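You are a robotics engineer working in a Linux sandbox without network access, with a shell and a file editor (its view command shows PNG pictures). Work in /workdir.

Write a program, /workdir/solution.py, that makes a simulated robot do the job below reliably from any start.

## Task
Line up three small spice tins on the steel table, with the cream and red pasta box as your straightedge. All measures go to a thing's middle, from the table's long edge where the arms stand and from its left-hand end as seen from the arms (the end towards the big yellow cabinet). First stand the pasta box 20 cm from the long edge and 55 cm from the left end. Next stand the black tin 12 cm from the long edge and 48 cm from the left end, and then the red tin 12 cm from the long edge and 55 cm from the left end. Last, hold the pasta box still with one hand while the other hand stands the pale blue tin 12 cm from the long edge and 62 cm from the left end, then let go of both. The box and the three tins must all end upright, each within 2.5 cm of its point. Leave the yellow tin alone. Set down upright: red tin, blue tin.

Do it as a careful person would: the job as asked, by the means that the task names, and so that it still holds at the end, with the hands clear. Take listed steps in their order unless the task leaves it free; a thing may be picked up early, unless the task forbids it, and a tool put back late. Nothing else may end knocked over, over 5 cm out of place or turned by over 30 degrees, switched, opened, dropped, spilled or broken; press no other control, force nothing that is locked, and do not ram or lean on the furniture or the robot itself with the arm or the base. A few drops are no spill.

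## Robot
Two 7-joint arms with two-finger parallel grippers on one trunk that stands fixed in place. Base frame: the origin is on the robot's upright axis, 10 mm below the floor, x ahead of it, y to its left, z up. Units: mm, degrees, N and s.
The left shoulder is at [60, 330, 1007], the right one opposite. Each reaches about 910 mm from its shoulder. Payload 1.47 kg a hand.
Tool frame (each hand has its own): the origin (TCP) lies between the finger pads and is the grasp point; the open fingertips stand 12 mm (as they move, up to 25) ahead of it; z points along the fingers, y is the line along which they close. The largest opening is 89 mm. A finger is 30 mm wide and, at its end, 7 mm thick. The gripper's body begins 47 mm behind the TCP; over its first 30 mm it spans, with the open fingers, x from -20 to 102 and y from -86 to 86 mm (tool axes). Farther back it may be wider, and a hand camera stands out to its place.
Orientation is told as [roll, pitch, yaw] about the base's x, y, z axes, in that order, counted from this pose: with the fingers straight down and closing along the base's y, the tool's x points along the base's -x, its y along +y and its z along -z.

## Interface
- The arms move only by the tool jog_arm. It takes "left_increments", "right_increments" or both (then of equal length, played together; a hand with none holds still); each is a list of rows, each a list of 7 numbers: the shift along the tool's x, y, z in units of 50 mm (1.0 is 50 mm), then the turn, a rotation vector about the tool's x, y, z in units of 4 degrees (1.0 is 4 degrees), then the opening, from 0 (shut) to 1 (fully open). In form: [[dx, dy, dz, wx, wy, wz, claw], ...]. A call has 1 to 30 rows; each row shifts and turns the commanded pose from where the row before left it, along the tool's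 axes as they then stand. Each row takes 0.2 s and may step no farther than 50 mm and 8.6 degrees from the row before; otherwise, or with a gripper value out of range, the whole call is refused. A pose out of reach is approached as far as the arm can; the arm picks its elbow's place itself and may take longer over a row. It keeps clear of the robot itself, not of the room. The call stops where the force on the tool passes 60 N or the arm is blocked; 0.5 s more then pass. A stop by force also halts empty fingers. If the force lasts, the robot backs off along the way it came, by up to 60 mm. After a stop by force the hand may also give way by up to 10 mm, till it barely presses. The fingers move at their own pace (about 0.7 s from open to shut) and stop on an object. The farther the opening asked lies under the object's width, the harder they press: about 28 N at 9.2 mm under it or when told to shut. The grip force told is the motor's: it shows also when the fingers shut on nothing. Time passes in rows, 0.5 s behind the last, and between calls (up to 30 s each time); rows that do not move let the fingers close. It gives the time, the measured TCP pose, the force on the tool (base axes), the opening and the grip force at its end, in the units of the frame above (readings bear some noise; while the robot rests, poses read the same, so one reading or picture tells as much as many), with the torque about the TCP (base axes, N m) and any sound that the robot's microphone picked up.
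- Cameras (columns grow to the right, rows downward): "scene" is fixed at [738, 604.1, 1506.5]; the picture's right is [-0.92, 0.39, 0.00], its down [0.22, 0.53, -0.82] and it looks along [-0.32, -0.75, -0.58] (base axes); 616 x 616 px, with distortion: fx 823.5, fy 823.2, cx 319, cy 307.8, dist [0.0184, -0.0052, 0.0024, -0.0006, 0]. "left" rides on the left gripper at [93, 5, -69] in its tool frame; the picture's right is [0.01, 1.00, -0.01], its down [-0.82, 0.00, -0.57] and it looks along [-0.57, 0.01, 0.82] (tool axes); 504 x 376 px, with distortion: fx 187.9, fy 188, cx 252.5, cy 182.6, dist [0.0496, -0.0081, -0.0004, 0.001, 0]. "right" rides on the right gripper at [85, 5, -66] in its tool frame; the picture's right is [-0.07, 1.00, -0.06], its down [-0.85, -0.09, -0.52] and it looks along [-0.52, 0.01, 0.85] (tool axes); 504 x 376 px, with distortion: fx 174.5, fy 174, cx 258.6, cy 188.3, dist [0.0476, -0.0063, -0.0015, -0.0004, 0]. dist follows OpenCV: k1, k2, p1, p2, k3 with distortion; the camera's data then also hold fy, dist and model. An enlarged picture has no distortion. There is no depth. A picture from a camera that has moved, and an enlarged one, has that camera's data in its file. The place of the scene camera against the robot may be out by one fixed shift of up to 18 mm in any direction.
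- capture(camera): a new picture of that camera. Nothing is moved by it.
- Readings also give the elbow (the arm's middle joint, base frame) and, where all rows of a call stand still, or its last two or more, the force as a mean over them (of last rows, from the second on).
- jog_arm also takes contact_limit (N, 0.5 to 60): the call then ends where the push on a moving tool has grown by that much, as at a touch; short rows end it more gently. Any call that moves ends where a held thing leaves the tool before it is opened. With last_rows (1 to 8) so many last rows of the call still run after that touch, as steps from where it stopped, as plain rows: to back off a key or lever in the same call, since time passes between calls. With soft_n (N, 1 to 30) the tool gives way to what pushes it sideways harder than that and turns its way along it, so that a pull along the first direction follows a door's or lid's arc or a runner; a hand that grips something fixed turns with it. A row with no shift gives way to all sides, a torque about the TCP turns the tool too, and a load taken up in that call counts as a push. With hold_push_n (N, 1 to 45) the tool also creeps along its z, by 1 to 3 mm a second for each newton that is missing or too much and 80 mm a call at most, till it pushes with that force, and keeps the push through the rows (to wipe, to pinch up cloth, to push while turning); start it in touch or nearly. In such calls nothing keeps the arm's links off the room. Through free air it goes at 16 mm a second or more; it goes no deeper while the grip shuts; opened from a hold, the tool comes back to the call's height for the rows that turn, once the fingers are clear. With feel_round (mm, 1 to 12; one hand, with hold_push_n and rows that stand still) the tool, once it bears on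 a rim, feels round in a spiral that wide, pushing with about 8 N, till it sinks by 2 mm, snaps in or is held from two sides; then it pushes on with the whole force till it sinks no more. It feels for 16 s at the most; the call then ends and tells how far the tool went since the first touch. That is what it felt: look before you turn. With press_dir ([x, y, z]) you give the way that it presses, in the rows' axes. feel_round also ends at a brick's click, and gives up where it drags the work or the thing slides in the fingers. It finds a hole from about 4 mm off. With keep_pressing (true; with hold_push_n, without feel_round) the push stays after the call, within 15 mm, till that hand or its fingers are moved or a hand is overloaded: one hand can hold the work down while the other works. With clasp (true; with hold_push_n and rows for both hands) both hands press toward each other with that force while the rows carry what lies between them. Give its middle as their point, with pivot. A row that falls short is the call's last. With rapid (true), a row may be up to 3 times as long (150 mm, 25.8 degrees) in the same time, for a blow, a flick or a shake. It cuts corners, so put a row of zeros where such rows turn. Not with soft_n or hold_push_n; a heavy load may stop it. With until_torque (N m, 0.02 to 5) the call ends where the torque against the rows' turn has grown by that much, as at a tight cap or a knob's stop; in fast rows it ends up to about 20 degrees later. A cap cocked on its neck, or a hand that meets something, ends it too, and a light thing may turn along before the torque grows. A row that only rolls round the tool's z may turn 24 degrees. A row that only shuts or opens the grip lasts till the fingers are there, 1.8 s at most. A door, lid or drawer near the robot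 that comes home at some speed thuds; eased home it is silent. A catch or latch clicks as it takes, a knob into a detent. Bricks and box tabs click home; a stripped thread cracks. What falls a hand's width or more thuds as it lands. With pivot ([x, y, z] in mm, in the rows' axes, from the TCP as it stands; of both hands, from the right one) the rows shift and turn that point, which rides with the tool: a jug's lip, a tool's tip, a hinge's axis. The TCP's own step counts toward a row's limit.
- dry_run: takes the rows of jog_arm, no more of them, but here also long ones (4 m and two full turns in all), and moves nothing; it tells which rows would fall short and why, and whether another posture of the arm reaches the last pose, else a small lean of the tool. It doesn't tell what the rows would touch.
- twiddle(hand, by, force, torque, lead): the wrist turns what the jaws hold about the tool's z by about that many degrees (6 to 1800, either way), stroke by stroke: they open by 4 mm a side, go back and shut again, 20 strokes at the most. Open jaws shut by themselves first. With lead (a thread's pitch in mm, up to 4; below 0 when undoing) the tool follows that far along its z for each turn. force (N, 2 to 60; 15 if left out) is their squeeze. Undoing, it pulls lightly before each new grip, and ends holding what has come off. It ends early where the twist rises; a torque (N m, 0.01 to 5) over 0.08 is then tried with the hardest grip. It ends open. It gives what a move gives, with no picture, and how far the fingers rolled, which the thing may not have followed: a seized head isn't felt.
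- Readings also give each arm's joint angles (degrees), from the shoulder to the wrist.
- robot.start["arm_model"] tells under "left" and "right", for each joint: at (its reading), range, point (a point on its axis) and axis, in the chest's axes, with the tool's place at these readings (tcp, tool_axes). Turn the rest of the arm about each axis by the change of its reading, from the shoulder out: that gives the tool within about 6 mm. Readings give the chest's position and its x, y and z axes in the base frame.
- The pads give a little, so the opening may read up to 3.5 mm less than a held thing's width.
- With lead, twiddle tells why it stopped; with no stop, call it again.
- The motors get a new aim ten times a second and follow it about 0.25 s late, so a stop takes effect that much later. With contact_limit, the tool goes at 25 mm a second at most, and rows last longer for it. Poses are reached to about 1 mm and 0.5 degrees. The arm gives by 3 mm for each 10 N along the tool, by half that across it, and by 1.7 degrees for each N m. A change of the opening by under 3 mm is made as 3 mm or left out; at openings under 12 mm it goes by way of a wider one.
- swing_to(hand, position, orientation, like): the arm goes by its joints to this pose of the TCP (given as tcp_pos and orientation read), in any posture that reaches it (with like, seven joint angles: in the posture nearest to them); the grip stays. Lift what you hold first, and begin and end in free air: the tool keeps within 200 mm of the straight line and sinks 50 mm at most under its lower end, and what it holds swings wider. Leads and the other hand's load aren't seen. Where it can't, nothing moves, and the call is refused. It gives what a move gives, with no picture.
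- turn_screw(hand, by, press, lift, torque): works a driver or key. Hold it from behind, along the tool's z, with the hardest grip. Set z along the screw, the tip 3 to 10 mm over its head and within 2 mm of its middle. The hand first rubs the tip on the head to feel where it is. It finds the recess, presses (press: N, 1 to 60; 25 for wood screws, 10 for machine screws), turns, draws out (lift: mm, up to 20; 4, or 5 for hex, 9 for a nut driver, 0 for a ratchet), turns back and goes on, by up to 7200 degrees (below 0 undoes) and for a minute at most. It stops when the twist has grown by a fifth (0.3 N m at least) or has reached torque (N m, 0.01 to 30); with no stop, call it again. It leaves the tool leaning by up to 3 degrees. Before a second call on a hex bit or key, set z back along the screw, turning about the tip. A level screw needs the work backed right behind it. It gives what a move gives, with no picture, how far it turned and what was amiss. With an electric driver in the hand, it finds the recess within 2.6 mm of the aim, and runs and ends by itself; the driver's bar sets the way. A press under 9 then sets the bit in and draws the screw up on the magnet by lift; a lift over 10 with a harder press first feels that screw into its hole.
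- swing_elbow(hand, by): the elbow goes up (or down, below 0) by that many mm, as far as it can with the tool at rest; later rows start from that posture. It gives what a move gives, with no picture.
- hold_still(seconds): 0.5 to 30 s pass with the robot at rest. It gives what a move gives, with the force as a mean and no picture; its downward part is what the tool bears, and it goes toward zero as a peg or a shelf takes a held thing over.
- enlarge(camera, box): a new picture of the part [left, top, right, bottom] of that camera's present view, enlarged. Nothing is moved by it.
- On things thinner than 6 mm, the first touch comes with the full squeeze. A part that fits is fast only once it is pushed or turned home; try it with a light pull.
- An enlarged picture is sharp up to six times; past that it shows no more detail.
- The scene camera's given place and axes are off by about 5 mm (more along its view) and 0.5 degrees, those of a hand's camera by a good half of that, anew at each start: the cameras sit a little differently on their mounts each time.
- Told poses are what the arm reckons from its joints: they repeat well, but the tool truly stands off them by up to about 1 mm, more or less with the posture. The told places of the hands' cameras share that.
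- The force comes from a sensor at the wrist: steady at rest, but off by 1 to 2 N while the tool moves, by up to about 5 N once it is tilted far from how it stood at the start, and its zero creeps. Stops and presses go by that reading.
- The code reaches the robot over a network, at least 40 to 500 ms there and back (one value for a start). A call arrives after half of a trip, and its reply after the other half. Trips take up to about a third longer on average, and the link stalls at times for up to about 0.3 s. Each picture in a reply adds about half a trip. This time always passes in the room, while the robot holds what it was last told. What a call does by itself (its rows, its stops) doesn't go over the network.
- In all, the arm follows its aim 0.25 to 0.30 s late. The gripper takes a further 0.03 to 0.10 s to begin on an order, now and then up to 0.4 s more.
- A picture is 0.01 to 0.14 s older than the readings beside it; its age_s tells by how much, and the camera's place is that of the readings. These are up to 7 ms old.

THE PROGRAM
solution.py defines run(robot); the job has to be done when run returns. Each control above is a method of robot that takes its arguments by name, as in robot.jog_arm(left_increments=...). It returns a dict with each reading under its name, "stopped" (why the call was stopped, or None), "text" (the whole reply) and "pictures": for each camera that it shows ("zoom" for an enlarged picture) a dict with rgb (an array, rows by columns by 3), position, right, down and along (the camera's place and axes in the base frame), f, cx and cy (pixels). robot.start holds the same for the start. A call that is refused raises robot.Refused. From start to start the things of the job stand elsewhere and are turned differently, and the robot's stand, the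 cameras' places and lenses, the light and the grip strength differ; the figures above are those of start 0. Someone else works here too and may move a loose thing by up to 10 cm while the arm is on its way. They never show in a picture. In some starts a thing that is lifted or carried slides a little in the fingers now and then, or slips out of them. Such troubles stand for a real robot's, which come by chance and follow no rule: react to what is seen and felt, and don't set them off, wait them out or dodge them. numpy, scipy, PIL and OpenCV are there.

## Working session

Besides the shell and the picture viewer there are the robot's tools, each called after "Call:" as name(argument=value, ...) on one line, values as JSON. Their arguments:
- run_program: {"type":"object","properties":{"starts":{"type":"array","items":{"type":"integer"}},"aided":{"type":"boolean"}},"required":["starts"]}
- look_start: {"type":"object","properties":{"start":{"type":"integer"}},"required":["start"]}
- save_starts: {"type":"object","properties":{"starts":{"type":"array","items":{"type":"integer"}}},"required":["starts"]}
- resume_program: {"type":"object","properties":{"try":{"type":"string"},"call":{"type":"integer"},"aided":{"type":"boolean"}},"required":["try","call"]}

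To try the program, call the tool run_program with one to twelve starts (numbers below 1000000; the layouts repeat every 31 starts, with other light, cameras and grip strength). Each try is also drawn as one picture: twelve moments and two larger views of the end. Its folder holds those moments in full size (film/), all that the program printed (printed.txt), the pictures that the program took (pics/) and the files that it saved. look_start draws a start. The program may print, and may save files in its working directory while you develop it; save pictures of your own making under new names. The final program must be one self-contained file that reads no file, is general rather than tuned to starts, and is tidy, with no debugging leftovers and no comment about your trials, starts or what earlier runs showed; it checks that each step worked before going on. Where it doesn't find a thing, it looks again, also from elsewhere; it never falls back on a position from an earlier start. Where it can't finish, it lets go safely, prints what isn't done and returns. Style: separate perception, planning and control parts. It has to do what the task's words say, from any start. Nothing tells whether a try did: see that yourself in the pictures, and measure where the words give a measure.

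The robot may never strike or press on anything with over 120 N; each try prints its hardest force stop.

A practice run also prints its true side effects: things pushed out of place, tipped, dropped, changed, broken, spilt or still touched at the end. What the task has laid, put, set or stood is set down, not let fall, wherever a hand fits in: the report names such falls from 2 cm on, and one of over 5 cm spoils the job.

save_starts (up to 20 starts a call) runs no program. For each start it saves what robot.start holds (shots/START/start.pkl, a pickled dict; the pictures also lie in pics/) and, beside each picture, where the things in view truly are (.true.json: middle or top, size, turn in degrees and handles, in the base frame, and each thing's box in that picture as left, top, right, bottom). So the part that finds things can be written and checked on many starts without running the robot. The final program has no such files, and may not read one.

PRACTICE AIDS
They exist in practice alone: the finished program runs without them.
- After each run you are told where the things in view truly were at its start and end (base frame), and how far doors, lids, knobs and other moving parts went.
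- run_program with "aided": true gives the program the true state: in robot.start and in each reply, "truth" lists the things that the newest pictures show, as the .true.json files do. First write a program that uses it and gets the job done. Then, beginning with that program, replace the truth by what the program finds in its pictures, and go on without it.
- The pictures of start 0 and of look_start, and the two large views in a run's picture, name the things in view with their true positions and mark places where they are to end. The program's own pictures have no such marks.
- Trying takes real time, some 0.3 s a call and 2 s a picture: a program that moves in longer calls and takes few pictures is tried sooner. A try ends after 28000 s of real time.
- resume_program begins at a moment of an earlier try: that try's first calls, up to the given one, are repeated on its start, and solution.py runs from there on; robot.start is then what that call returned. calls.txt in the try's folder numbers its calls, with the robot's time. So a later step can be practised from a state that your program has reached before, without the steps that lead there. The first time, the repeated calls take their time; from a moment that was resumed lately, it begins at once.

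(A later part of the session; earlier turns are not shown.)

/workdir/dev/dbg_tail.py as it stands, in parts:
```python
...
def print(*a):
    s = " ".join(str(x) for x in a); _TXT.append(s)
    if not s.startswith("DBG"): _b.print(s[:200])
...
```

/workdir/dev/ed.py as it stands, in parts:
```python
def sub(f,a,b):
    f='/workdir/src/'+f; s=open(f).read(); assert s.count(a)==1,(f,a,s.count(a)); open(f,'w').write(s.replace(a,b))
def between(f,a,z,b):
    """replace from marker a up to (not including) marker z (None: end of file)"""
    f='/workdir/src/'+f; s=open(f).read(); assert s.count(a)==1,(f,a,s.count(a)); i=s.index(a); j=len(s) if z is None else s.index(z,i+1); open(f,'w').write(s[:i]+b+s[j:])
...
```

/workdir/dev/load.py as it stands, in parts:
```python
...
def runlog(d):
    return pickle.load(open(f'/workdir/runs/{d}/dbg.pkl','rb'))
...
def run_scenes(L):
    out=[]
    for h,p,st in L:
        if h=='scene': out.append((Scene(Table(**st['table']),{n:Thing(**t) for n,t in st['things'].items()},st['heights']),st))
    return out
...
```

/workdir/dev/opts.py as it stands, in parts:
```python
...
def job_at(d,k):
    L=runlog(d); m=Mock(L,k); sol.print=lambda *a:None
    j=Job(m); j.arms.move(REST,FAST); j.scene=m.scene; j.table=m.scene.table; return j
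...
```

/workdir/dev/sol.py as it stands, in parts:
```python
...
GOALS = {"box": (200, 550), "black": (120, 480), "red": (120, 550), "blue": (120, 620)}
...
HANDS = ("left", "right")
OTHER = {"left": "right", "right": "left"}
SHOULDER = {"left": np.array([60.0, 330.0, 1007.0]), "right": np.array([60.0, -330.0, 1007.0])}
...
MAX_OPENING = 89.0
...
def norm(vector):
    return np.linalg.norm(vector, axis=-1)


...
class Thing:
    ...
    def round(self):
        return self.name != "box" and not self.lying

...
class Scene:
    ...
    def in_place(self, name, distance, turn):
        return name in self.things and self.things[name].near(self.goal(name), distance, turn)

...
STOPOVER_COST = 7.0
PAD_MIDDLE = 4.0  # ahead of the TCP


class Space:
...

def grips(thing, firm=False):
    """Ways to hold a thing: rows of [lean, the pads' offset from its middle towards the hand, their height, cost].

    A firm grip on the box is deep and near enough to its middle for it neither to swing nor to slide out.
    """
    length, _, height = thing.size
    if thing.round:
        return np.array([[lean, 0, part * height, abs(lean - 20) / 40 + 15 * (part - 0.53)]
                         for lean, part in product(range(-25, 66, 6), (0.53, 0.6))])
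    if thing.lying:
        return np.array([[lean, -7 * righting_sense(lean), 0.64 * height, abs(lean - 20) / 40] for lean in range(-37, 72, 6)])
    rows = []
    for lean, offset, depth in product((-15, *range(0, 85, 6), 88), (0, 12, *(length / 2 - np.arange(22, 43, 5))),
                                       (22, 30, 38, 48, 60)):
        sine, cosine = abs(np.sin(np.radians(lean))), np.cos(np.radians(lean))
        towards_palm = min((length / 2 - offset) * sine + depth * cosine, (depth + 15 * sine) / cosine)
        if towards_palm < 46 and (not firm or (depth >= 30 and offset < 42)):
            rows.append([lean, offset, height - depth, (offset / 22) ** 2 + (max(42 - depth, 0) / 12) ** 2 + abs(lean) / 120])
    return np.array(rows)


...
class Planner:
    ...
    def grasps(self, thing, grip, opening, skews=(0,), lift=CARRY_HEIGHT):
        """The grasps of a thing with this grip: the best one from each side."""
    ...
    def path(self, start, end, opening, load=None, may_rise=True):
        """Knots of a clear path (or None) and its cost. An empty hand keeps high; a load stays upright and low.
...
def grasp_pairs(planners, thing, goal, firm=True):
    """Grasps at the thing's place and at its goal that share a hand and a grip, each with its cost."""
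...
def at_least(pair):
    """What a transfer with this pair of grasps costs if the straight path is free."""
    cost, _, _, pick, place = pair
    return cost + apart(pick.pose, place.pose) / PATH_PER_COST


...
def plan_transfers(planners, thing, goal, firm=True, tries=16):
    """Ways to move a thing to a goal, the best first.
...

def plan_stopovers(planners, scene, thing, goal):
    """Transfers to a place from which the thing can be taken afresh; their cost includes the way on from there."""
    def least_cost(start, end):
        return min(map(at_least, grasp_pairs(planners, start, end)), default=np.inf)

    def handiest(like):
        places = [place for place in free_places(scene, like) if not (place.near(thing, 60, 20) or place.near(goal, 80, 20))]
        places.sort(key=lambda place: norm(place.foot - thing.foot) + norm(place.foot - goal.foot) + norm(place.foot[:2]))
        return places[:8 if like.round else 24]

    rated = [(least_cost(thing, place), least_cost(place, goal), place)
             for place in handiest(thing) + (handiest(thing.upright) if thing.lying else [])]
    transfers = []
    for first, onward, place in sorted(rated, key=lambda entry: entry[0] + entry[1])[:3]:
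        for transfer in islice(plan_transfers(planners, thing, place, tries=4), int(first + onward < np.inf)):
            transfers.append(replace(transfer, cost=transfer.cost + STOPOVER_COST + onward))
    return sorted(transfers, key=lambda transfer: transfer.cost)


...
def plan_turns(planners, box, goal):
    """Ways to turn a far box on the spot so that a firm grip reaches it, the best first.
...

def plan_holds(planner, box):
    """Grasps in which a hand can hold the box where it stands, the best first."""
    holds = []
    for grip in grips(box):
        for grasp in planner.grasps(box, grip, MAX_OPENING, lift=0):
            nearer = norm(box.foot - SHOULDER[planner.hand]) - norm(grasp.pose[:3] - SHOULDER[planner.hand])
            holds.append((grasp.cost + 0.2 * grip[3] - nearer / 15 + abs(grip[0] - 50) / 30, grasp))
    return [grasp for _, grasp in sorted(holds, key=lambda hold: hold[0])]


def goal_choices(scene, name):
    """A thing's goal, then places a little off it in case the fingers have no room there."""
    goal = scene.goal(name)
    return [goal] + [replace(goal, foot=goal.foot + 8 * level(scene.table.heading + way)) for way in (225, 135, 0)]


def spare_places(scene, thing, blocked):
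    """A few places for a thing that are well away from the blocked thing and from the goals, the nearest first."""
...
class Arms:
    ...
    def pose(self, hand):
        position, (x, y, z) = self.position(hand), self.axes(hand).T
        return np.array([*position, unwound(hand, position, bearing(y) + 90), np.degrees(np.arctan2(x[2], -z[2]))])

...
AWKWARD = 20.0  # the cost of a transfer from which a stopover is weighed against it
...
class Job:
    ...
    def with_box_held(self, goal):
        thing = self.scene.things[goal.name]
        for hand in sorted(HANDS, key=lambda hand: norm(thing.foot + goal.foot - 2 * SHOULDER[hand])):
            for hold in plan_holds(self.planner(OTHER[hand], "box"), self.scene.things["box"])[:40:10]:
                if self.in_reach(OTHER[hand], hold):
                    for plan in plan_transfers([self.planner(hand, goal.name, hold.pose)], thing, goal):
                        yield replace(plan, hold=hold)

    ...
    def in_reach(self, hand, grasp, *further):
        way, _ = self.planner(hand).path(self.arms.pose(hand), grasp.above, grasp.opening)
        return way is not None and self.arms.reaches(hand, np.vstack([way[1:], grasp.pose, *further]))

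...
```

```bash
cd /workdir && cat src/60_task.py
```

```text
# =====================================================================================
# The task
# =====================================================================================

# Poses above everything on the table from which the hand cameras look it over.
STATIONS = {
    "left": np.array([[360, 150, 1400, 10, 42], [560, 70, 1330, -15, 35], [720, 280, 1290, -10, 40],
                      [540, 530, 1315, -35, 35], [360, 490, 1400, -20, 42]], float),
    "right": np.array([[340, -660, 1370, 10, 42], [520, -620, 1295, 15, 35], [720, -300, 1290, 10, 40],
                       [580, -80, 1330, 20, 35], [360, -150, 1400, -10, 42]], float),
}
# Shifts of all stations, for looking again from elsewhere.
OTHER_SIGHTS = np.array([[0, 0, 0, 0, 0], [-50, 45, -10, -8, -4], [-50, -45, -10, 8, -4], [-20, 0, -15, 0, -10]], float)
REST = {"left": np.array([400, 470, 1340, 0, 35.0]), "right": np.array([400, -470, 1340, 0, 35.0])}
LABELS = {"box": "pasta box", "black": "black tin", "red": "red tin", "blue": "pale blue tin"}
WELL_PLACED, STILL_PLACED = (14, 7), (18, 25)  # mm and degrees off the goal
SQUEEZE = 12.0  # how far under a thing's width the fingers are told to shut
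AWKWARD = 20.0  # the cost of a transfer from which a stopover is weighed against it
MOST_ROUNDS = 24


class Job:
    """Looks the table over, does the first step that is not done, and looks again."""

    def __init__(self, robot):
        self.arms = Arms(robot)
        self.first_views = [self.arms.view(hand, robot.start["pictures"][hand]) for hand in HANDS]
        self.mounts = self.table = self.scene = None
        self.stood, self.done = set(), set()  # set down at the goal; seen to stand there
        self.blocked_grasps, self.missed = [], []

    def work(self):
        self.raise_hands()
        sight = 0
        for _ in range(MOST_ROUNDS):
            if sight == len(OTHER_SIGHTS):
                break
            try:
                self.rest()
                sight += 1
                self.survey(OTHER_SIGHTS[sight - 1])
                if not self.left_to_do():
                    return
                plan = self.plan(self.left_to_do()[0])
                sight = 0
                self.carry_out(plan)
            except Trouble as trouble:
                print("Looking again:", trouble)
        self.rest()

    def left_to_do(self):
        return [name for name in GOALS if name not in self.done]

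    # Looking

    def look(self, hand):
        return self.corrected(self.arms.view(hand))

    def corrected(self, view):
        view.origin, view.axes = remounted(view, self.mounts[view.hand])
        return view

    def survey(self, shift):
        views = []
        for stations in zip(*(STATIONS[hand] + shift for hand in HANDS)):
            self.arms.move(dict(zip(HANDS, stations)), FAST)
            views += [self.arms.view(hand) for hand in HANDS]
        self.arms.go(REST, FAST)
        for hand in HANDS:
            self.arms.unwind(hand)
        self.mounts = self.mounts or mount_errors(self.first_views + views)
        views = [self.corrected(view) for view in views]
        self.table = self.table or find_table(views)
        if self.table is None:
            raise Trouble("the table's edges were not found")
        self.scene = understand(views, self.table)
        self.done = {name for name in self.stood
                     if self.scene.in_place(name, *(STILL_PLACED if name in self.done else WELL_PLACED))}
        print("DBG scene", np.round(self.table.corner, 1), round(self.table.heading, 2), *[f"{n} {np.round(t.foot[:2])}" + ("" if t.round else f" {np.round(t.size)} {t.heading:.0f}") for n, t in self.scene.things.items()], "done", self.done)
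        DBG("scene", None, dict(table=vars(self.table), things={n: vars(t) for n, t in self.scene.things.items()}, heights=self.scene.heights, mounts=self.mounts, cams=self.arms.camera))

    def newly_missed(self, thing):
        """Note that a thing was missed at its place. False if a survey has already overruled that once."""
        new = not any(thing.near(earlier, 6, 4) for earlier in self.missed)
        self.missed.append(thing)
        return new

    def others_moved(self, hand, name):
        """Whether anything but the thing that this hand is about has left its place. A held box blinds a camera."""
        views = [self.look(one) for one in HANDS if not self.arms.holds(one) or (one == hand and name != "box")]
        return any(is_gone(views, thing) and self.newly_missed(thing)
                   for thing in self.scene.things.values() if thing.name != name)

    def look_closely(self, hand, thing):
        """How far a thing stands off its known place, as long as that is little and nothing else has moved."""
        seen = confirm(self.look(hand), thing)
        found = seen is not None and seen.near(thing, 12, 7)
        if not found and self.newly_missed(thing):
            raise Trouble(f"the {LABELS[thing.name]} is not where it was")
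        if self.others_moved(hand, thing.name):
            raise Trouble("something has been moved")
        return seen.foot - thing.foot if found and not seen.near(thing, 6, 7) else np.zeros(3)

    # Choosing

    def planner(self, hand, without=None, other_pose=None):
        other_arm = self.arms.spheres(OTHER[hand], other_pose)
        return Planner(hand, self.arms.camera[hand], Space(self.scene, without, other_arm))

    def planners(self, without):
        return [self.planner(hand, without) for hand in HANDS]

    def with_box_held(self, goal):
        thing = self.scene.things[goal.name]
        for hand in sorted(HANDS, key=lambda hand: norm(thing.foot + goal.foot - 2 * SHOULDER[hand])):
            for hold in plan_holds(self.planner(OTHER[hand], "box"), self.scene.things["box"])[:40:10]:
                if self.in_reach(OTHER[hand], hold):
                    for plan in plan_transfers([self.planner(hand, goal.name, hold.pose)], thing, goal):
                        yield replace(plan, hold=hold)

    def to_goal(self, goal, firm):
        if goal.name == "blue":
            return self.with_box_held(goal)
        return plan_transfers(self.planners(goal.name), self.scene.things[goal.name], goal, firm)

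    def choices(self, name):
        """Transfers to the goal; failing good ones, those that bring the thing to a better place."""
        thing, goal = self.scene.things[name], self.scene.goal(name)
        plans = self.to_goal(goal, firm=True)
        for plan in plans:
            if plan.cost > AWKWARD:
                plans = chain([plan], plans)
                break
            yield plan
        planners = self.planners(name)
        yield from merge(plans, plan_stopovers(planners, self.scene, thing, goal), key=lambda plan: plan.cost)
        if name == "box":
            yield from plan_turns(planners, thing, goal)

    def last_resorts(self, name):
        """Transfers with a lesser grip or to just beside the goal, then those that move a later tin out of the way."""
        thing, goals = self.scene.things[name], goal_choices(self.scene, name)
        for goal in goals if name == "box" else goals[1:]:
            yield from self.to_goal(goal, firm=False)
        later = [self.scene.things[other] for other in self.left_to_do()[1:] if other in self.scene.things]
        for crowded, other in product((thing, goals[0]), later):
            if crowded.distance(other.middle) < 90:
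                for place in spare_places(self.scene, other, thing):
                    yield from plan_transfers(self.planners(other.name), other, place)

    def in_reach(self, hand, grasp, *further):
        way, _ = self.planner(hand).path(self.arms.pose(hand), grasp.above, grasp.opening)
        return way is not None and self.arms.reaches(hand, np.vstack([way[1:], grasp.pose, *further]))

    def workable(self, plan):
        print("DBG plan", plan.goal.name, plan.hand, round(plan.cost, 1), *NOTES[plan.path.tobytes()], np.round(plan.pick.pose), round(plan.pick.opening), np.round(plan.place.pose), "rise", round(plan.path[:, 2].max() - plan.pick.pose[2]), *(["hold", np.round(plan.hold.pose)] if plan.hold else []))
        if any(apart(pose, plan.pick.pose) < 20 for pose in self.blocked_grasps):
            return False
        outline = resampled(plan.path, np.linspace(0, 1, 8))
        return self.in_reach(plan.hand, plan.pick, outline, plan.place.pose, plan.place.above)

    def plan(self, name):
        if name not in self.scene.things:
            raise Trouble(f"the {LABELS[name]} was not found")
        roomier = self.scene.with_room_round(name)
        for scene, plans in ((self.scene, self.choices), (roomier, self.choices), (roomier, self.last_resorts)):
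            self.scene = scene
            for plan in filter(self.workable, plans(name)):
                return plan
        raise Trouble(f"no way was found to move the {LABELS[name]}")

    # Moving

    def raise_hands(self):
        """From the start pose: up first, then round to face the table."""
        paths = {}
        for hand in HANDS:
            pose = self.arms.pose(hand)
            outward = (pose[:3] - SHOULDER[hand]) * [1, 1, 0]
            pose[:3] = SHOULDER[hand] + unit(outward) * min(norm(outward), 400) + 280 * UP
            paths[hand] = [pose, [*pose[:3], 0, 35]]
        self.arms.move(paths, FAST)

    def travel_to(self, hand, pose, opening):
        path, _ = self.planner(hand).path(self.arms.pose(hand), pose, opening)
        if path is None:
            raise Trouble(f"no clear way for the {hand} hand")
        self.arms.asked_opening[hand] = opening
        legs = int(travel(path).sum() / 170) + 1
        for parts in np.linspace(0, 1, 8 * legs + 1)[1:].reshape(legs, 8):
            self.arms.go({hand: resampled(path, parts)}, FAST)
            self.arms.keep_elbow_up(hand)

    def rest(self):
        """Take the hands that are down among the things up to their rest, the higher one first."""
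        for hand in sorted(HANDS, key=lambda hand: -self.arms.position(hand)[2]):
            if self.scene and self.arms.position(hand)[2] < self.table.top + TALLEST + 30:
                self.travel_to(hand, REST[hand], self.arms.asked_opening[hand])
            self.arms.asked_opening[hand] = MAX_OPENING

    def take(self, hand, name, grasp):
        """Shut the hand on a thing. Returns the grasp as it was made and the force on the empty hand."""
        arms, thing = self.arms, self.scene.things[name]
        self.travel_to(hand, grasp.above, grasp.opening)
        shift = self.look_closely(hand, thing)
        grasp = replace(grasp, pose=shifted(grasp.pose, shift), above=shifted(grasp.above, shift))
        if arms.move({hand: [grasp.above, grasp.pose]}, NEAR, contact=7):
            self.blocked_grasps.append(grasp.pose)
            arms.go({hand: grasp.above}, NEAR)
            raise Trouble(f"the hand did not get round the {LABELS[name]}")
        empty = arms.force(hand)
        arms.set_fingers(hand, thing.size[1] - SQUEEZE)
        if not arms.holds(hand):
            self.let_go(hand, grasp)
            raise Trouble(f"the fingers missed the {LABELS[name]}")
        return grasp, empty

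    def let_go(self, hand, grasp):
        self.arms.set_fingers(hand, grasp.opening)
        way_out = grasp.above[:3] - grasp.pose[:3]
        way_out[2] = max(grasp.above[2] - self.arms.position(hand)[2], 20)
        self.arms.go({hand: shifted(self.arms.pose(hand), way_out)}, NEAR)

    def lower(self, hand, grasp, weight):
        """Lower what the hand holds till the table takes it. Returns whether it got there."""
        return self.arms.move({hand: shifted(grasp.pose, -8 * UP)}, FEELING, contact=4 + weight) in (TOUCH, None)

    def carry(self, plan):
        """Carry in short legs till anything is touched or seen to have moved. Returns how far along the path it got."""
        arms, hand, path, at = self.arms, plan.hand, plan.path, 0
        hanging = arms.force(hand)
        for _ in range(len(path) // 8 + 5):
            leg = path[at:at + 9]
            if len(leg) == 1 or not arms.holds(hand) or self.others_moved(hand, plan.goal.name):
                break
            # The force reading drifts as the hand tilts.
            stopped = arms.move({hand: leg[1:]}, CARRYING, contact=3.5 + np.ptp(leg[:, 4]) / 15)
            at += np.argmin([apart(pose, arms.pose(hand)) for pose in leg]) if stopped else len(leg) - 1
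            print("DBG strain", at, len(path) - 1, np.round(arms.force(hand) - hanging, 1))
            arms.keep_elbow_up(hand)
            if stopped not in (TOUCH, None) or norm(arms.force(hand) - hanging) > 2.3 + np.ptp(path[:at + 1, 4]) / 18:
                break
        return at

    def land_early(self, plan, pick, at, weight):
        """Set the load down at the last free spot on its way, or else where it was taken."""
        back = max(np.flatnonzero(plan.landings[:at]), default=0)
        self.arms.move({plan.hand: plan.path[back:at + 1][::-1]}, CARRYING, contact=8 + weight)
        pose = plan.path[back] * [1, 1, 0, 1, 1] + plan.place.pose * [0, 0, 1, 0, 0]
        spot = replace(plan.place, pose=pose, above=shifted(pose, 85 * UP)) if back else pick
        self.lower(plan.hand, spot, weight)
        self.let_go(plan.hand, spot)
        return back

    def turn(self, plan):
        pick, _ = self.take(plan.hand, "box", plan.pick)
        self.arms.move({plan.hand: shifted(plan.path, (pick.pose - plan.pick.pose)[:3])}, NEAR, contact=15)
        self.scene.things["box"] = plan.goal
        self.let_go(plan.hand, plan.place)

    def transfer(self, plan):
        arms, hand, name = self.arms, plan.hand, plan.goal.name
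        pick, empty = self.take(hand, name, plan.pick)
        arms.move({hand: plan.path[0]}, CARRYING)
        weight = np.clip(empty[2] - arms.force(hand)[2], 0, 15)
        at = self.carry(plan)
        arms.view(hand)  # DBG
        self.scene.things[name] = carried_to(plan, at)
        if at == len(plan.path) - 1 and arms.holds(hand) and self.lower(hand, plan.place, weight):
            self.stood.add(name)
            return self.let_go(hand, plan.place)
        if arms.holds(hand):
            self.scene.things[name] = carried_to(plan, self.land_early(plan, pick, at, weight))
            raise Trouble(f"the {LABELS[name]} was held up on its way and set down")
        self.let_go(hand, replace(plan.place, above=shifted(plan.place.pose, 85 * UP)))
        raise Trouble(f"the {LABELS[name]} slipped out of the fingers")

    def carry_out(self, plan):
        self.stood.discard(plan.goal.name)
        if plan.landings is None:
            return self.turn(plan)
        if plan.hold is None:
            return self.transfer(plan)
        hold, _ = self.take(OTHER[plan.hand], "box", plan.hold)
        try:
            self.transfer(plan)
        finally:
            self.let_go(OTHER[plan.hand], hold)


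def run(robot):
    job = Job(robot)
    try:
        job.work()
    except Trouble as trouble:
        print("Stopped:", trouble)
    for name in job.left_to_do():
        print(f"Not done: the {LABELS[name]} was not seen standing at its place.")
```

```bash
cd /workdir && cat src/10_model.py src/50_control.py; cat dev/holds.py dev/mock.py dev/opts.py dev/ed.py dev/build.sh dev/d.sh
```

```text
"""Line up three spice tins in front of the pasta box on the steel table.

Parts: the robot's geometry, perception (pictures to a model of the table top),
planning (grasps and paths in that model), control (moves with checks) and the task.
Units are mm, degrees and N, in the base frame.
"""
from contextlib import suppress
from dataclasses import dataclass, replace
from heapq import merge
from itertools import chain, islice, product

import cv2
import numpy as np
from scipy import ndimage, optimize, signal
from scipy.spatial.transform import Rotation

# Where each thing's middle is to stand: (from the long edge, from the left end).
GOALS = {"box": (200, 550), "black": (120, 480), "red": (120, 550), "blue": (120, 620)}
TIN_DIAMETER, TIN_HEIGHT = 48.0, 62.0
NOTES = {}  # DBG
TIN_SIZE = np.array([TIN_DIAMETER, TIN_DIAMETER, TIN_HEIGHT])


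class Trouble(Exception):
    """A step did not work out as planned."""


# =====================================================================================
# Geometry of the robot
#
# A hand's pose is [x, y, z, heading, lean]. The fingers always close along a level line.
# Heading is the compass direction of the hand's camera side; lean swings the fingers
# from straight down towards that side.
# =====================================================================================

HANDS = ("left", "right")
OTHER = {"left": "right", "right": "left"}
SHOULDER = {"left": np.array([60.0, 330.0, 1007.0]), "right": np.array([60.0, -330.0, 1007.0])}
UPPER_ARM, FOREARM, WRIST_OFFSET, HAND_LENGTH = 297.7, 351.2, 76.0, 247.0
MAX_OPENING = 89.0
UP = np.array([0.0, 0.0, 1.0])
FINGERS_DOWN = np.diag([-1.0, 1.0, -1.0])


def norm(vector):
    return np.linalg.norm(vector, axis=-1)


def unit(vector):
    return vector / np.maximum(norm(vector), 1e-9)[..., None]


def dot(a, b):
    return np.sum(a * b, axis=-1)


def across(vector, axis):
    """The unit direction of the part of vector that is square to the unit axis."""
    return unit(vector - dot(vector, axis)[..., None] * axis)


def wrap(angle, period=360.0):
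    return (angle + period / 2) % period - period / 2


def level(heading):
    """The level unit vector with this compass direction."""
    angle = np.radians(heading)
    return np.stack([np.cos(angle), np.sin(angle), np.zeros_like(angle)], axis=-1)


def bearing(vector):
    return np.degrees(np.arctan2(vector[..., 1], vector[..., 0]))


def tool_axes(pose):
    """The tool's x, y and z axes as columns, for any array of poses."""
    ahead, lean = level(pose[..., 3]), np.radians(pose[..., 4])[..., None]
    x = ahead * np.cos(lean) + UP * np.sin(lean)
    z = ahead * np.sin(lean) - UP * np.cos(lean)
    return np.stack([x, np.cross(z, x), z], axis=-1)


def unwound(hand, position, heading):
    """The heading counted so that turning evenly towards it never passes the wrist's end stop."""
    outward = bearing(position - SHOULDER[hand])
    return outward + wrap(heading - outward)


def fingertip(opening):
    """How far the fingertips stand ahead of the TCP; the linkage swings them out as they shut."""
    return np.sqrt(54.7 ** 2 - (opening / 2 - 9.5) ** 2) - 29.0


def hand_spheres(opening, camera):
    """Spheres [x, y, z, radius] that fill the gripper and its camera, in the tool frame."""
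    tip, half = fingertip(opening), opening / 2
    housing = np.asarray(camera) + [7, 0, -12]
    strut = np.array([35.0, 0.0, -122.0])
    spheres = [[*housing, 21], [*(0.6 * housing + 0.4 * strut), 10], [*(0.3 * housing + 0.7 * strut), 10],
               [0, 0, -163, 46], [0, 0, -205, 42], [0, 0, -HAND_LENGTH, 42]]
    for side in (-1, 1):
        spheres += [[x, side * (half + 7), tip - back, 7.5] for x in (-9, 9) for back in (6, 19, 32)]
        spheres += [[0, side * (half + 10), tip - 47, 13], [0, side * (half + 25), tip - 62, 13],
                    [0, side * (half + 29), -66, 15]]
        spheres += [[x, side * y, -62, 17] for x in (-11, 11) for y in (12, 36)]
        spheres += [[0, side * 22, -92, 31], [0, side * 14, -125, 37], [-41, side * 9, -91, 16], [-41, side * 9, -109, 16]]
    return np.array(spheres, float)


def arm_posture(hand, pose):
    """Spheres from the wrist to the elbow with the elbow up, and the slack (about mm) left
    before the arm is stretched or a wrist joint is at its end."""
    axes = tool_axes(pose)
    x, z = axes[..., 0], axes[..., 2]
    shoulder = SHOULDER[hand]
    back = pose[..., :3] - HAND_LENGTH * z
    elbow = shoulder + 200 * UP
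    for _ in range(3):
        offset = across(elbow + 75 * UP - back, z)
        wrist = back + WRIST_OFFSET * offset
        span = norm(wrist - shoulder)
        line = unit(wrist - shoulder)
        along = np.clip((span ** 2 + UPPER_ARM ** 2 - FOREARM ** 2) / (2 * span), -UPPER_ARM, UPPER_ARM)
        elbow = shoulder + along[..., None] * line + np.sqrt(UPPER_ARM ** 2 - along ** 2)[..., None] * across(UP, line)
    roll = np.degrees(np.arccos(np.clip(-dot(offset, x), -1, 1)))
    bend = np.degrees(np.arccos(np.clip(dot(unit(wrist - elbow - 75 * UP), z), -1, 1)))
    slack = np.minimum.reduce([UPPER_ARM + FOREARM - span, span - 200, 2 * (165 - roll), bend - 14])
    centres = [(wrist + back) / 2 + 15 * z] + [wrist + part * (elbow - wrist) for part in np.linspace(0, 1, 6)]
    radii = np.broadcast_to(np.array([46.0, 62, 58, 52, 50, 50, 50])[:, None], slack.shape + (7, 1))
    return np.concatenate([np.stack(centres, axis=-2), radii], axis=-1), slack


def riding(pose, spheres):
    """Tool-frame spheres in the base frame, for any array of poses."""
    centres = pose[..., None, :3] + spheres[:, :3] @ np.swapaxes(tool_axes(pose), -1, -2)
    return np.concatenate([centres, np.broadcast_to(spheres[:, 3:], centres.shape[:-1] + (1,))], axis=-1)


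# =====================================================================================
# Control
# =====================================================================================

FAST, NEAR, CARRYING, FEELING = (40, 7), (8, 2), (5, 3), (1.5, 1)  # mm and degrees per row
MOST_ROWS = 30
TOUCH = "the hand touched something"
EASY_POSTURE = [-35, -30, 0, 90, 20, 85, -30]


class Arms:
    """The two arms: readings, checked moves and pictures."""

    def __init__(self, robot):
        self.robot, self.state = robot, robot.start
        self.asked_opening = {hand: MAX_OPENING for hand in HANDS}
        self.camera = {hand: (robot.start["pictures"][hand]["position"] - self.position(hand)) @ self.axes(hand)
                       for hand in HANDS}

    def position(self, hand):
        return np.array(self.state[hand + "_tcp_pos"], float)

    def axes(self, hand):
        return Rotation.from_euler("xyz", self.state[hand + "_orientation"], degrees=True).as_matrix() @ FINGERS_DOWN

    def pose(self, hand):
        position, (x, y, z) = self.position(hand), self.axes(hand).T
        return np.array([*position, unwound(hand, position, bearing(y) + 90), np.degrees(np.arctan2(x[2], -z[2]))])

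    def opening(self, hand):
        return self.state[hand + "_width"]

    def force(self, hand):
        """The force on the tool along its heading, across it and up."""
        heading = self.pose(hand)[3]
        return np.array([level(heading), level(heading + 90), UP]) @ self.state[hand + "_contact_force"]

    def spheres(self, hand, pose=None):
        pose = self.pose(hand) if pose is None else pose
        return np.vstack([riding(pose, hand_spheres(self.opening(hand), self.camera[hand])), arm_posture(hand, pose)[0]])

    def view(self, hand, picture=None):
        picture = picture or self._call("capture", camera=hand)["pictures"][hand]
        DBG(hand, picture, self.state)
        return View(hand, picture, np.vstack([self.spheres(one) for one in HANDS]))

    def _call(self, control, **arguments):
        try:
            return getattr(self.robot, control)(**arguments)
        except self.robot.Refused as refusal:
            print("DBG refused", control, refusal)
            raise Trouble(f"{control} was refused: {refusal}") from refusal

    def _rows(self, hand, poses):
        position, axes, rows = self.position(hand), self.axes(hand), []
        for pose in poses:
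            turn = Rotation.from_matrix(axes.T @ tool_axes(pose)).as_rotvec(degrees=True)
            rows.append([*((pose[:3] - position) @ axes / 50), *(turn / 4), self.asked_opening[hand] / MAX_OPENING])
            position, axes = pose[:3], tool_axes(pose)
        return {hand + "_increments": np.array(rows).tolist()}

    def reaches(self, hand, knots):
        """Whether the robot itself finds this path in reach."""
        knots = np.vstack([self.pose(hand), knots])
        marks = np.cumsum(travel(knots)) / travel(knots).sum()
        parts = np.sort(np.append(marks, np.linspace(0, 1, MOST_ROWS + 2 - len(marks))[1:-1]))
        text = self._call("dry_run", **self._rows(hand, resampled(knots, parts)))["text"]
        if "fall short" in text: print("DBG dry", text[:400].replace("\n", " "), [int(np.searchsorted(parts, m)) + 1 for m in marks])
        return "fall short" not in text

    def move(self, paths, pace, contact=None):
        """Move each hand through its knots, all in time with each other.

        Returns None at the end of the way, TOUCH where the contact limit was met, or else why it stopped.
        """
        timed = {}
        for hand, knots in paths.items():
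            knots = np.vstack([self.pose(hand), knots])
            legs = np.diff(knots, axis=0)
            rows = np.maximum(norm(legs[:, :3]) / pace[0], norm(legs[:, 3:]) / pace[1])
            timed[hand] = knots, np.append(0, np.cumsum(rows + 1e-6))
        count = int(np.ceil(max(marks[-1] for _, marks in timed.values())))
        # The last row stands still, so that the arm has settled when it is read.
        for parts in np.array_split(np.append(np.arange(1, count + 1) / count, 1), count // MOST_ROWS + 1):
            order, aims = {} if contact is None else {"contact_limit": float(contact)}, {}
            for hand, (knots, marks) in timed.items():
                poses = np.column_stack([np.interp(parts * marks[-1], marks, values) for values in knots.T])
                order.update(self._rows(hand, poses))
                aims[hand] = poses[-1]
            self.state = self._call("jog_arm", **order)
            for hand, aim in aims.items(): print("DBG move" + "2" * (len(aims) > 1), self.state["t"], hand, np.round(aim), np.round(self.pose(hand) - aim, 1), self.state[hand + "_contact_force"], self.opening(hand), self.state[hand + "_grasp_force"], np.round(self.state[hand + "_joint angles"]).astype(int), self.state["stopped"] or ""); DBG(hand, None, self.state)
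            if self.state["stopped"]:
                return TOUCH if "force on the tool changed" in self.state["stopped"] else self.state["stopped"]
            for hand, aim in aims.items():
                if apart(aim, self.pose(hand)) > 10:
                    return f"the {hand} hand fell short"
        return None

    def go(self, paths, pace):
        """A move that has to run to its end."""
        stopped = self.move(paths, pace)
        if stopped:
            raise Trouble(stopped)

    def unwind(self, hand):
        """With the hand in free air: bring the arm back to the posture in the middle of its joints' ranges."""
        joints = self.state[hand + "_joint angles"]
        if max(abs(joints[2]), abs(joints[4]) - 45) > 30:
            with suppress(Trouble):
                self.state = self._call("swing_to", hand=hand, like=EASY_POSTURE, position=self.position(hand).tolist(),
                                        orientation=list(self.state[hand + "_orientation"]))
            print("DBG elbow unwind", self.state["t"], hand, np.round(joints), np.round(self.state[hand + "_joint angles"]), self.state["stopped"] or "")

    def keep_elbow_up(self, hand):
        """Bring a drifting elbow back to the top, where the plans expect it."""
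        drift = arm_posture(hand, self.pose(hand))[0][-1, :3] - self.state[hand + "_elbow"]
        if norm(drift) > 55 and drift[2] > 5:
            with suppress(Trouble):
                self.state = self._call("swing_elbow", hand=hand, by=float(drift[2] + 20))
            print("DBG elbow", self.state["t"], hand, np.round(drift), np.round(arm_posture(hand, self.pose(hand))[0][-1, :3] - self.state[hand + "_elbow"]), np.round(self.state[hand + "_joint angles"]), self.state["stopped"] or "")

    def set_fingers(self, hand, opening):
        self.asked_opening[hand] = float(np.clip(opening, 0, MAX_OPENING))
        row = [0.0] * 6 + [self.asked_opening[hand] / MAX_OPENING]
        self.state = self._call("jog_arm", **{hand + "_increments": [row, row]})
        print("DBG fingers", self.state["t"], hand, round(opening, 1), self.opening(hand), self.state[hand + "_grasp_force"], self.state[hand + "_contact_force"], self.state[hand + "_wrist_torque"], self.state["stopped"] or "")

    def holds(self, hand):
        """Whether the fingers have stopped on something short of the opening asked."""
        return self.opening(hand) > self.asked_opening[hand] + 4 and self.state[hand + "_grasp_force"] > 5


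from opts import *
for run in sys.argv[1:]:
    L=runlog(run); scs=run_scenes(L); k=next(i for i,(s,_) in enumerate(scs) if s.in_place('red',14,7))
    j=job_at(run,k); sc=j.scene; box=sc.things['box']; blue=sc.things['blue']; goal=sc.goal('blue')
    print(run,k,box.foot,box.size,blue.foot)
    for hand in HANDS:
        H=plan_holds(j.planner(hand,'box'),box); print(' hold',hand,len(H),sorted({(round(h.pose[3]),round(h.pose[4])) for h in H}))
        for i,h in enumerate(H):
            if i%5==0:
                c=[at_least(p) for p in grasp_pairs([j.planner(OTHER[hand],'blue',h.pose)],blue,goal)]
                print('    ',i,np.round(h.pose),round(h.cost,1),len(c),round(min(c,default=0),1))
"""Offline smoke test: kinematic robot + scene from a run log. usage: mock.py run_dir [scene index]"""
import sys,copy; sys.path.insert(0,'/workdir/dev')
from load import *
class Mock:
    class Refused(Exception): pass
    def __init__(s,L,k=0):
        s.scene=copy.deepcopy(run_scenes(L)[k][0]); s.scene.heights=height_map(survey_views(L,k),s.scene.table,s.scene.things.values()); s.pics={h:[p for hh,p,_ in L if hh==h and p is not None] for h in HANDS}
        s.st=dict(L[0][2]); s.st['stopped']=None; s.start=dict(s.st,pictures={h:s.pics[h][0] for h in HANDS}); s.held={}; s.n={h:0 for h in HANDS}
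    def capture(s,camera):
        s.n[camera]+=1; return dict(s.st,pictures={camera:s.pics[camera][1+(s.n[camera]-1)%5]})
    def dry_run(s,**k):
        assert all(len(v)<=30 for v in k.values()); return dict(text='every row is in reach')
    def swing_elbow(s,hand,by): return dict(s.st)
    def swing_to(s,**k): return dict(s.st)
    def hold_still(s,seconds): return dict(s.st)
    def jog_arm(s,contact_limit=None,**k):
        a=FakeArms(None); a.state=s.st
        for key,rows in k.items():
            h=key.split('_')[0]; p,A=a.position(h),a.axes(h); assert 1<=len(rows)<=30
            for r in rows:
                r=np.array(r); assert norm(r[:3])<=1 and norm(r[3:6])*4<=8.6 and 0<=r[6]<=1,r
                p=p+A@r[:3]*50; A=A@Rotation.from_rotvec(r[3:6]*4,degrees=True).as_matrix()
            s.st[h+'_tcp_pos']=p; s.st[h+'_orientation']=Rotation.from_matrix(A@FINGERS_DOWN).as_euler('xyz',degrees=True); s.st[h+'_elbow']=[0,0,1400]
            w=r[6]*89; f=0
            for n,t in s.scene.things.items():
                if h not in s.held and t.distance(p)<0 and w<t.size[1]: s.held[h]=(n,(t.foot-p)@A,level(t.heading)@A)
            if h in s.held:
                n,o,d=s.held[h]; t=s.scene.things[n]; t.foot=np.append((p+A@o)[:2],s.scene.table.top); t.heading=float(bearing(A@d))
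                if w<t.size[1]: w,f=t.size[1],28
                else: del s.held[h]
            s.st[h+'_width']=w; s.st[h+'_grasp_force']=f
        s.st['t']=round(s.st['t']+len(rows)*.2+.8,1)
        return dict(s.st)
if __name__=='__main__':
    import builtins
    sol.print=lambda *a: None if str(a[0]).startswith(("DBG move","DBG strain","DBG elbow",'DBG fingers')) else builtins.print(*a)
    m=Mock(runlog(sys.argv[1]),int(sys.argv[2]) if sys.argv[2:] else 0); real=sol.understand; first=[]
    def und(views,table,*a):
        if not first: first.append(real(views,table,*a))
        return copy.deepcopy(m.scene)
    sol.understand=und; sol.confirm=lambda v,t:t; g=sol.is_gone; sol.is_gone=lambda v,t:g(v,t) and False
    t0=time.time(); sol.run(m); print('robot time',m.st['t'],'cpu',round(time.time()-t0))
"""opts.py run scene name [n]: list the first n choices"""
import sys; sys.path.insert(0,'/workdir/dev')
from mock import *
def job_at(d,k):
    L=runlog(d); m=Mock(L,k); sol.print=lambda *a:None
    j=Job(m); j.arms.move(REST,FAST); j.scene=m.scene; j.table=m.scene.table; return j
def parts(p,pose,load=None,op=89):
    pose=np.atleast_2d(pose); arm,slack=arm_posture(p.hand,pose); sp=riding(pose,hand_spheres(op,p.camera))
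    return f"slack {slack.min():.0f} hand {p.space.gap(sp).min():.0f} arm {p.space.gap(arm).min():.0f}"
if __name__=='__main__':
    j=job_at(sys.argv[1],int(sys.argv[2])); t0=time.time()
    for plan in islice(j.choices(sys.argv[3]),int(sys.argv[4]) if sys.argv[4:] else 4):
        p=j.planner(plan.hand,plan.goal.name,plan.hold.pose if plan.hold else None)
        print(round(time.time()-t0),plan.goal.name, plan.hand, round(plan.cost, 1), *NOTES[plan.path.tobytes()], np.round(plan.pick.pose), round(plan.pick.opening), np.round(plan.place.pose), "rise", round(plan.path[:, 2].max() - plan.pick.pose[2]), *(["hold", np.round(plan.hold.pose)] if plan.hold else []),'|',parts(p,plan.pick.pose,op=plan.pick.opening),'|',parts(p,plan.place.pose,op=plan.place.opening))
def sub(f,a,b):
    f='/workdir/src/'+f; s=open(f).read(); assert s.count(a)==1,(f,a,s.count(a)); open(f,'w').write(s.replace(a,b))
def between(f,a,z,b):
    """replace from marker a up to (not including) marker z (None: end of file)"""
    f='/workdir/src/'+f; s=open(f).read(); assert s.count(a)==1,(f,a,s.count(a)); i=s.index(a); j=len(s) if z is None else s.index(z,i+1); open(f,'w').write(s[:i]+b+s[j:])
M,V,F,P,C,T='10_model.py','20_view.py','30_find.py','40_plan.py','50_control.py','60_task.py'
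#!/bin/bash
# dev build: src/*.py + debug tail -> solution.py
cd /workdir; cat src/*.py dev/dbg_tail.py > solution.py; python3 -m py_compile solution.py
#!/bin/bash
# d.sh run [pattern-to-drop]: short debug log
grep -v "move2\|\[log\|elbow${2:+\|$2}" /workdir/runs/$1/dbg.txt | sed 's/^DBG //; s/  */ /g; s/\[ /[/g; s/\.\([] ]\)/\1/g; s/stopped in row \([0-9]*\) ([a-z ]*): the force on the tool changed.*/TOUCH row \1/; s/; the commanded.*//' | cut -c1-${W:-200}
```

```bash
cd /workdir && ls; ls runs 2>/dev/null | tail -30; ls tries 2>/dev/null | tail
```

```text
__pycache__
dev
pics
runs
shots
solution.py
src
start0
020_start46
020_start72
020_start73
020_start74
020_start75
020_start76
020_start77
020_start79
020_start80
020_start81
021_start100
021_start101
021_start102
021_start103
021_start104
021_start93
021_start94
021_start95
021_start96
021_start97
021_start98
021_start99
022_start105
022_start106
022_start107
022_start108
022_start109
022_start110
022_start111
022_start112
```

```bash
cd /workdir && cp -r src /tmp/src_022 && cat > /tmp/e1.py <<'EOF'
import sys; sys.path.insert(0,'/workdir/dev')
from ed import *
sub(P,'''PAD_MIDDLE = 4.0  # ahead of the TCP
''','''PAD_MIDDLE = 4.0  # ahead of the TCP
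LIFTING_DEPTHS, HOLDING_DEPTHS = (22, 30, 38, 48, 60), (14, 18, 22, 30, 38)  # of the pads under the box's top
''')
sub(P,'def grips(thing, firm=False):','def grips(thing, firm=False, depths=LIFTING_DEPTHS):')
sub(P,'''    for lean, offset, depth in product((-15, *range(0, 85, 6), 88), (0, 12, *(length / 2 - np.arange(22, 43, 5))),
                                       (22, 30, 38, 48, 60)):
''','''    for lean, offset, depth in product((-15, *range(0, 85, 6), 88), (0, 12, *(length / 2 - np.arange(22, 43, 5))), depths):
''')
between(P,'def plan_holds(','def goal_choices','''def plan_holds(planner, box):
    """Grasps in which a hand can hold the box where it stands: one for each side and range of leans, the best first."""
    holds, kinds = [], {}
    for grip in grips(box, depths=HOLDING_DEPTHS):
        for grasp in planner.grasps(box, grip, MAX_OPENING, lift=0):
            nearer = norm(box.foot - SHOULDER[planner.hand]) - norm(grasp.pose[:3] - SHOULDER[planner.hand])
            holds.append((grasp.cost + 0.3 * grip[3] - nearer / 15 + abs(grip[0] - 50) / 30, grasp))
    for _, grasp in sorted(holds, key=lambda hold: hold[0]):
        kinds.setdefault((grasp.pose[3] > 0, grasp.pose[4] // 12), grasp)
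    return list(kinds.values())


def has_room(planner, tin):
    return any(planner.grasps(tin, grip, tin.size[1] + 8) for grip in grips(tin))


''')
sub(P,'''def plan_stopovers(planners, scene, thing, goal):
    """Transfers to a place from which the thing can be taken afresh; their cost includes the way on from there."""
    def least_cost(start, end):
        return min(map(at_least, grasp_pairs(planners, start, end)), default=np.inf)
''','''def plan_stopovers(planners, finishers, scene, thing, goal):
    """Transfers to a place from which one of the finishers can take the thing afresh; their cost includes its way on."""
    def least_cost(movers, start, end):
        return min(map(at_least, grasp_pairs(movers, start, end)), default=np.inf)
''')
sub(P,'rated = [(least_cost(thing, place), least_cost(place, goal), place)','rated = [(least_cost(planners, thing, place), least_cost(finishers, place, goal), place)')
between(T,'    def with_box_held(','    def last_resorts','''    def holds(self, goal):
        """Holds on the box that leave the other hand room at this goal, each with that hand's planner."""
        thing = self.scene.things[goal.name]
        for hand in sorted(HANDS, key=lambda hand: norm(thing.foot + goal.foot - 2 * SHOULDER[hand])):
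            for hold in plan_holds(self.planner(OTHER[hand], "box"), self.scene.things["box"]):
                planner = self.planner(hand, goal.name, hold.pose)
                if has_room(planner, goal) and self.in_reach(OTHER[hand], hold):
                    yield hold, planner

    def to_goal(self, goal, firm):
        thing = self.scene.things[goal.name]
        if goal.name != WITH_BOX_HELD:
            return plan_transfers(self.planners(goal.name), thing, goal, firm)
        return (replace(plan, hold=hold) for hold, planner in self.holds(goal) for plan in plan_transfers([planner], thing, goal))

    def stopovers(self, name):
        if self.moves[name] >= MOST_STOPOVERS:
            return []
        planners = finishers = self.planners(name)
        goal = self.scene.goal(name)
        if name == WITH_BOX_HELD:
            finishers = [next(group)[1] for _, group in groupby(self.holds(goal), key=lambda pair: pair[1].hand)]
        return plan_stopovers(planners, finishers, self.scene, self.scene.things[name], goal)

    def choices(self, name):
        """Transfers to the goal; failing good ones, those that bring the thing to a better place."""
        goal = self.scene.goal(name)
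        plans = self.to_goal(goal, firm=True)
        for plan in plans:
            if plan.cost > AWKWARD + STOPOVER_COST * self.moves[name]:
                plans = chain([plan], plans)
                break
            yield plan
        yield from merge(plans, self.stopovers(name), key=lambda plan: plan.cost)
        if name == "box":
            yield from plan_turns(self.planners(name), self.scene.things[name], goal)

''')
sub(T,'MOST_ROUNDS = 24\n','MOST_ROUNDS, MOST_STOPOVERS = 24, 4\n')
sub(T,'''        self.blocked_grasps, self.missed = [], []
''','''        self.blocked_grasps, self.missed = [], []
        self.moves = dict.fromkeys(GOALS, 0)  # how often each thing has been carried somewhere
''')
sub(T,'''            self.stood.add(name)
''','''            self.stood.add(name)
            self.moves[name] += 1
''')
sub(M,'from itertools import chain, islice, product','from itertools import chain, groupby, islice, product')
sub(M,'''TIN_DIAMETER, TIN_HEIGHT = 48.0, 62.0
''','''WITH_BOX_HELD = "blue"
TIN_DIAMETER, TIN_HEIGHT = 48.0, 62.0
''')
EOF
python3 /tmp/e1.py && dev/build.sh && cat > dev/holds.py <<'EOF'
from opts import *
for run in sys.argv[1:]:
    L=runlog(run); scs=run_scenes(L); k=next(i for i,(s,_) in enumerate(scs) if s.in_place('red',14,7))
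    j=job_at(run,k); sc=j.scene; box=sc.things['box']; blue=sc.things['blue']; goal=sc.goal('blue')
    out=[f'{run} {k} {np.round(box.foot)} {np.round(box.size)} {np.round(blue.foot)}']
    for hand in HANDS:
        H=plan_holds(j.planner(hand,'box'),box); s=f' hold {hand}:'
        for i,h in enumerate(H):
            p=j.planner(OTHER[hand],'blue',h.pose)
            c=[at_least(q) for q in grasp_pairs([p],blue,goal)]
            s+=f" (h{h.pose[3]:.0f} l{h.pose[4]:.0f} d{box.foot[2]+box.size[2]-h.pose[2]+4*np.cos(np.radians(h.pose[4])):.0f} c{h.cost:.0f} {'R' if has_room(p,goal) else '-'} {min(c,default=0):.0f})"
        out.append(s)
    print('\n'.join(out))
EOF
cd dev; nproc; ls ../runs | grep '^021\|020_start79' | xargs -P 4 -n 1 timeout 550 python3 holds.py
```

```text
2
021_start101 3 [681. -48. 900.] [130.  56. 188.] [ 646. -304.  900.]
 hold left: (h-89 l66 d38 c1 R 5) (h-89 l72 d38 c1 R 5) (h-89 l54 d30 c1 R 5) (h-89 l84 d38 c0 R 5) (h-89 l42 d30 c2 R 5)
 hold right: (h91 l66 d38 c1 - 0) (h91 l72 d38 c1 - 0) (h91 l54 d30 c1 - 0) (h91 l84 d38 c1 - 0) (h91 l42 d30 c2 - 0) (h91 l30 d30 c5 - 0)
021_start100 4 [ 677. -129.  894.] [133.  58. 190.] [ 615. -391.  894.]
 hold left: (h-96 l78 d38 c1 R 7) (h-96 l84 d38 c1 R 7) (h-96 l66 d38 c2 R 7) (h-96 l54 d38 c5 R 7)
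 hold right: (h84 l48 d30 c1 - 0) (h84 l42 d30 c1 - 0) (h84 l60 d38 c1 - 0) (h84 l72 d38 c1 - 0) (h84 l30 d30 c1 - 0) (h84 l84 d38 c1 - 0) (h84 l18 d30 c2 R 0)
020_start79 4 [ 586. -210.  898.] [138.  60. 200.] [ 556. -342.  898.]
 hold left: (h-97 l42 d14 c6 R 6) (h-97 l48 d14 c8 R 6)
 hold right: (h83 l48 d30 c1 - 0) (h83 l60 d38 c1 - 0) (h83 l42 d30 c1 R 0) (h83 l18 d30 c1 R 15) (h83 l72 d38 c1 - 0) (h83 l30 d30 c1 R 15) (h83 l6 d30 c1 R 15) (h-97 l12 d30 c1 R 15) (h-97 l6 d30 c1 R 15) (h83 l84 d38 c2 - 0) (h-97 l-15 d30 c1 R 15) (h-97 l24 d22 c2 R 15) (h83 l-15 d30 c1 R 15) (h-97 l36 d18 c3 R 22) (h-97 l48 d14 c8 - 0)
021_start102 4 [ 601. -146.  900.] [122.  52. 176.] [ 599. -351.  900.]
 hold left: (h-91 l60 d38 c1 R 4) (h-91 l48 d30 c1 R 4) (h-91 l72 d38 c1 R 4) (h-91 l42 d30 c1 R 4) (h-91 l84 d38 c0 R 4) (h-91 l30 d30 c1 R 4)
 hold right: (h89 l48 d30 c1 - 0) (h89 l42 d30 c1 - 0) (h89 l60 d38 c1 - 0) (h89 l30 d30 c1 - 0) (h89 l18 d30 c1 R 14) (h89 l6 d30 c1 R 13) (h-91 l0 d30 c1 R 13) (h89 l72 d38 c2 - 0) (h-91 l12 d30 c1 R 14) (h-91 l-15 d30 c1 R 13) (h89 l-15 d30 c1 R 14) (h89 l84 d38 c2 - 0) (h-91 l24 d22 c4 R 16)
021_start103 3 [ 665. -128.  893.] [136.  58. 196.] [ 657. -311.  893.]
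 hold left: (h-94 l72 d38 c1 R 6) (h-94 l66 d38 c1 R 6) (h-94 l84 d38 c1 R 6) (h-94 l54 d30 c2 R 6)
 hold right: (h86 l60 d38 c1 R 0) (h86 l48 d30 c1 - 0) (h86 l72 d38 c1 R 0) (h86 l42 d30 c1 - 0) (h86 l84 d38 c1 - 0) (h86 l30 d30 c1 - 0) (h86 l18 d30 c2 R 15) (h-94 l-15 d30 c5 R 14)
021_start104 3 [607. -41. 908.] [129.  55. 184.] [ 629. -175.  908.]
 hold left: (h-89 l60 d38 c1 R 9) (h-89 l48 d30 c1 R 9) (h-89 l72 d38 c0 R 9) (h-89 l42 d30 c1 R 9) (h-89 l84 d38 c0 R 9) (h-89 l30 d30 c1 R 9) (h-89 l18 d30 c1 R 9)
 hold right: (h91 l36 d30 c1 - 0) (h91 l30 d30 c1 - 0) (h91 l48 d30 c1 - 0) (h91 l18 d30 c1 R 16) (h91 l6 d30 c2 R 17) (h-89 l-15 d30 c1 R 0) (h91 l60 d14 c3 - 0)
021_start93 3 [ 643. -159.  906.] [135.  58. 195.] [ 515. -309.  906.]
 hold left: (h-93 l66 d38 c1 R 7) (h-93 l72 d38 c1 R 7) (h-93 l84 d38 c1 R 7) (h-93 l54 d30 c1 R 7) (h-93 l42 d30 c4 R 7)
 hold right: (h87 l42 d30 c1 - 0) (h87 l48 d30 c1 - 0) (h87 l30 d30 c1 R 10) (h87 l18 d30 c1 R 11) (h-93 l-15 d30 c2 R 11) (h87 l60 d18 c2 - 0) (h87 l6 d30 c3 R 11) (h87 l72 d14 c11 - 0)
021_start94 7 [ 658. -197.  897.] [128.  55. 184.] [ 578. -334.  897.]
 hold left: (h-96 l72 d38 c1 R 4) (h-96 l66 d38 c1 R 4) (h-96 l84 d38 c1 R 4) (h-96 l54 d38 c6 R 4)
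 hold right: (h84 l60 d38 c1 - 0) (h84 l48 d30 c1 - 0) (h84 l42 d30 c1 - 0) (h84 l72 d38 c1 - 0) (h84 l30 d30 c1 - 0) (h84 l18 d30 c1 - 0) (h84 l84 d38 c1 - 0) (h84 l6 d30 c2 - 0) (h-96 l-15 d30 c1 - 0)
021_start96 5 [699. -91. 893.] [125.  53. 182.] [ 660. -233.  893.]
 hold left: (h-88 l66 d38 c1 R 6) (h-88 l72 d38 c1 R 6) (h-88 l84 d38 c0 R 6) (h-88 l54 d30 c1 R 6) (h-88 l42 d30 c4 R 6)
 hold right: (h92 l48 d30 c2 - 0) (h92 l42 d30 c3 - 0) (h92 l60 d14 c6 - 0)
021_start95 4 [ 640. -100.  902.] [125.  54. 177.] [ 502. -314.  902.]
 hold left: (h-93 l60 d38 c1 R 5) (h-93 l54 d30 c1 R 5) (h-93 l72 d38 c0 R 5) (h-93 l84 d38 c0 R 5) (h-93 l42 d30 c1 R 5) (h-93 l30 d30 c3 R 5)
 hold right: (h87 l42 d30 c1 - 0) (h87 l48 d30 c1 - 0) (h87 l30 d30 c1 - 0) (h87 l18 d30 c1 - 0) (h87 l60 d22 c2 - 0) (h87 l6 d30 c2 - 0) (h-93 l-15 d30 c1 R 12) (h87 l72 d14 c9 - 0)
021_start97 5 [654. -50. 906.] [132.  57. 189.] [ 704. -209.  906.]
 hold left: (h-86 l36 d30 c1 R 15) (h-86 l30 d30 c1 R 15) (h-86 l48 d22 c2 R 15) (h-86 l60 d14 c11 R 16)
 hold right: (h94 l42 d30 c1 - 0) (h94 l48 d22 c2 - 0) (h94 l30 d30 c3 - 0) (h94 l60 d14 c4 - 0)
021_start99 5 [ 692. -114.  901.] [138.  58. 199.] [ 668. -244.  901.]
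 hold left: (h-94 l78 d38 c2 R 10) (h-94 l84 d38 c2 R 10) (h-94 l66 d38 c3 R 10)
 hold right: (h86 l42 d30 c1 - 0) (h86 l48 d30 c2 - 0) (h86 l60 d18 c4 - 0) (h86 l30 d30 c4 - 0)
021_start98 3 [ 646. -151.  890.] [123.  53. 173.] [ 531. -294.  890.]
 hold left: (h-94 l66 d38 c1 R 4) (h-94 l72 d38 c0 R 4) (h-94 l54 d30 c1 R 4) (h-94 l84 d38 c0 R 4) (h-94 l42 d30 c2 R 4)
 hold right: (h86 l60 d38 c1 - 0) (h86 l48 d30 c1 - 0) (h86 l72 d38 c1 - 0) (h86 l42 d30 c1 - 0) (h86 l30 d30 c1 - 0) (h86 l84 d38 c1 - 0) (h86 l18 d30 c1 R 9) (h86 l6 d30 c1 R 9) (h-94 l-15 d30 c1 R 9) (h-94 l0 d30 c3 R 10)
```

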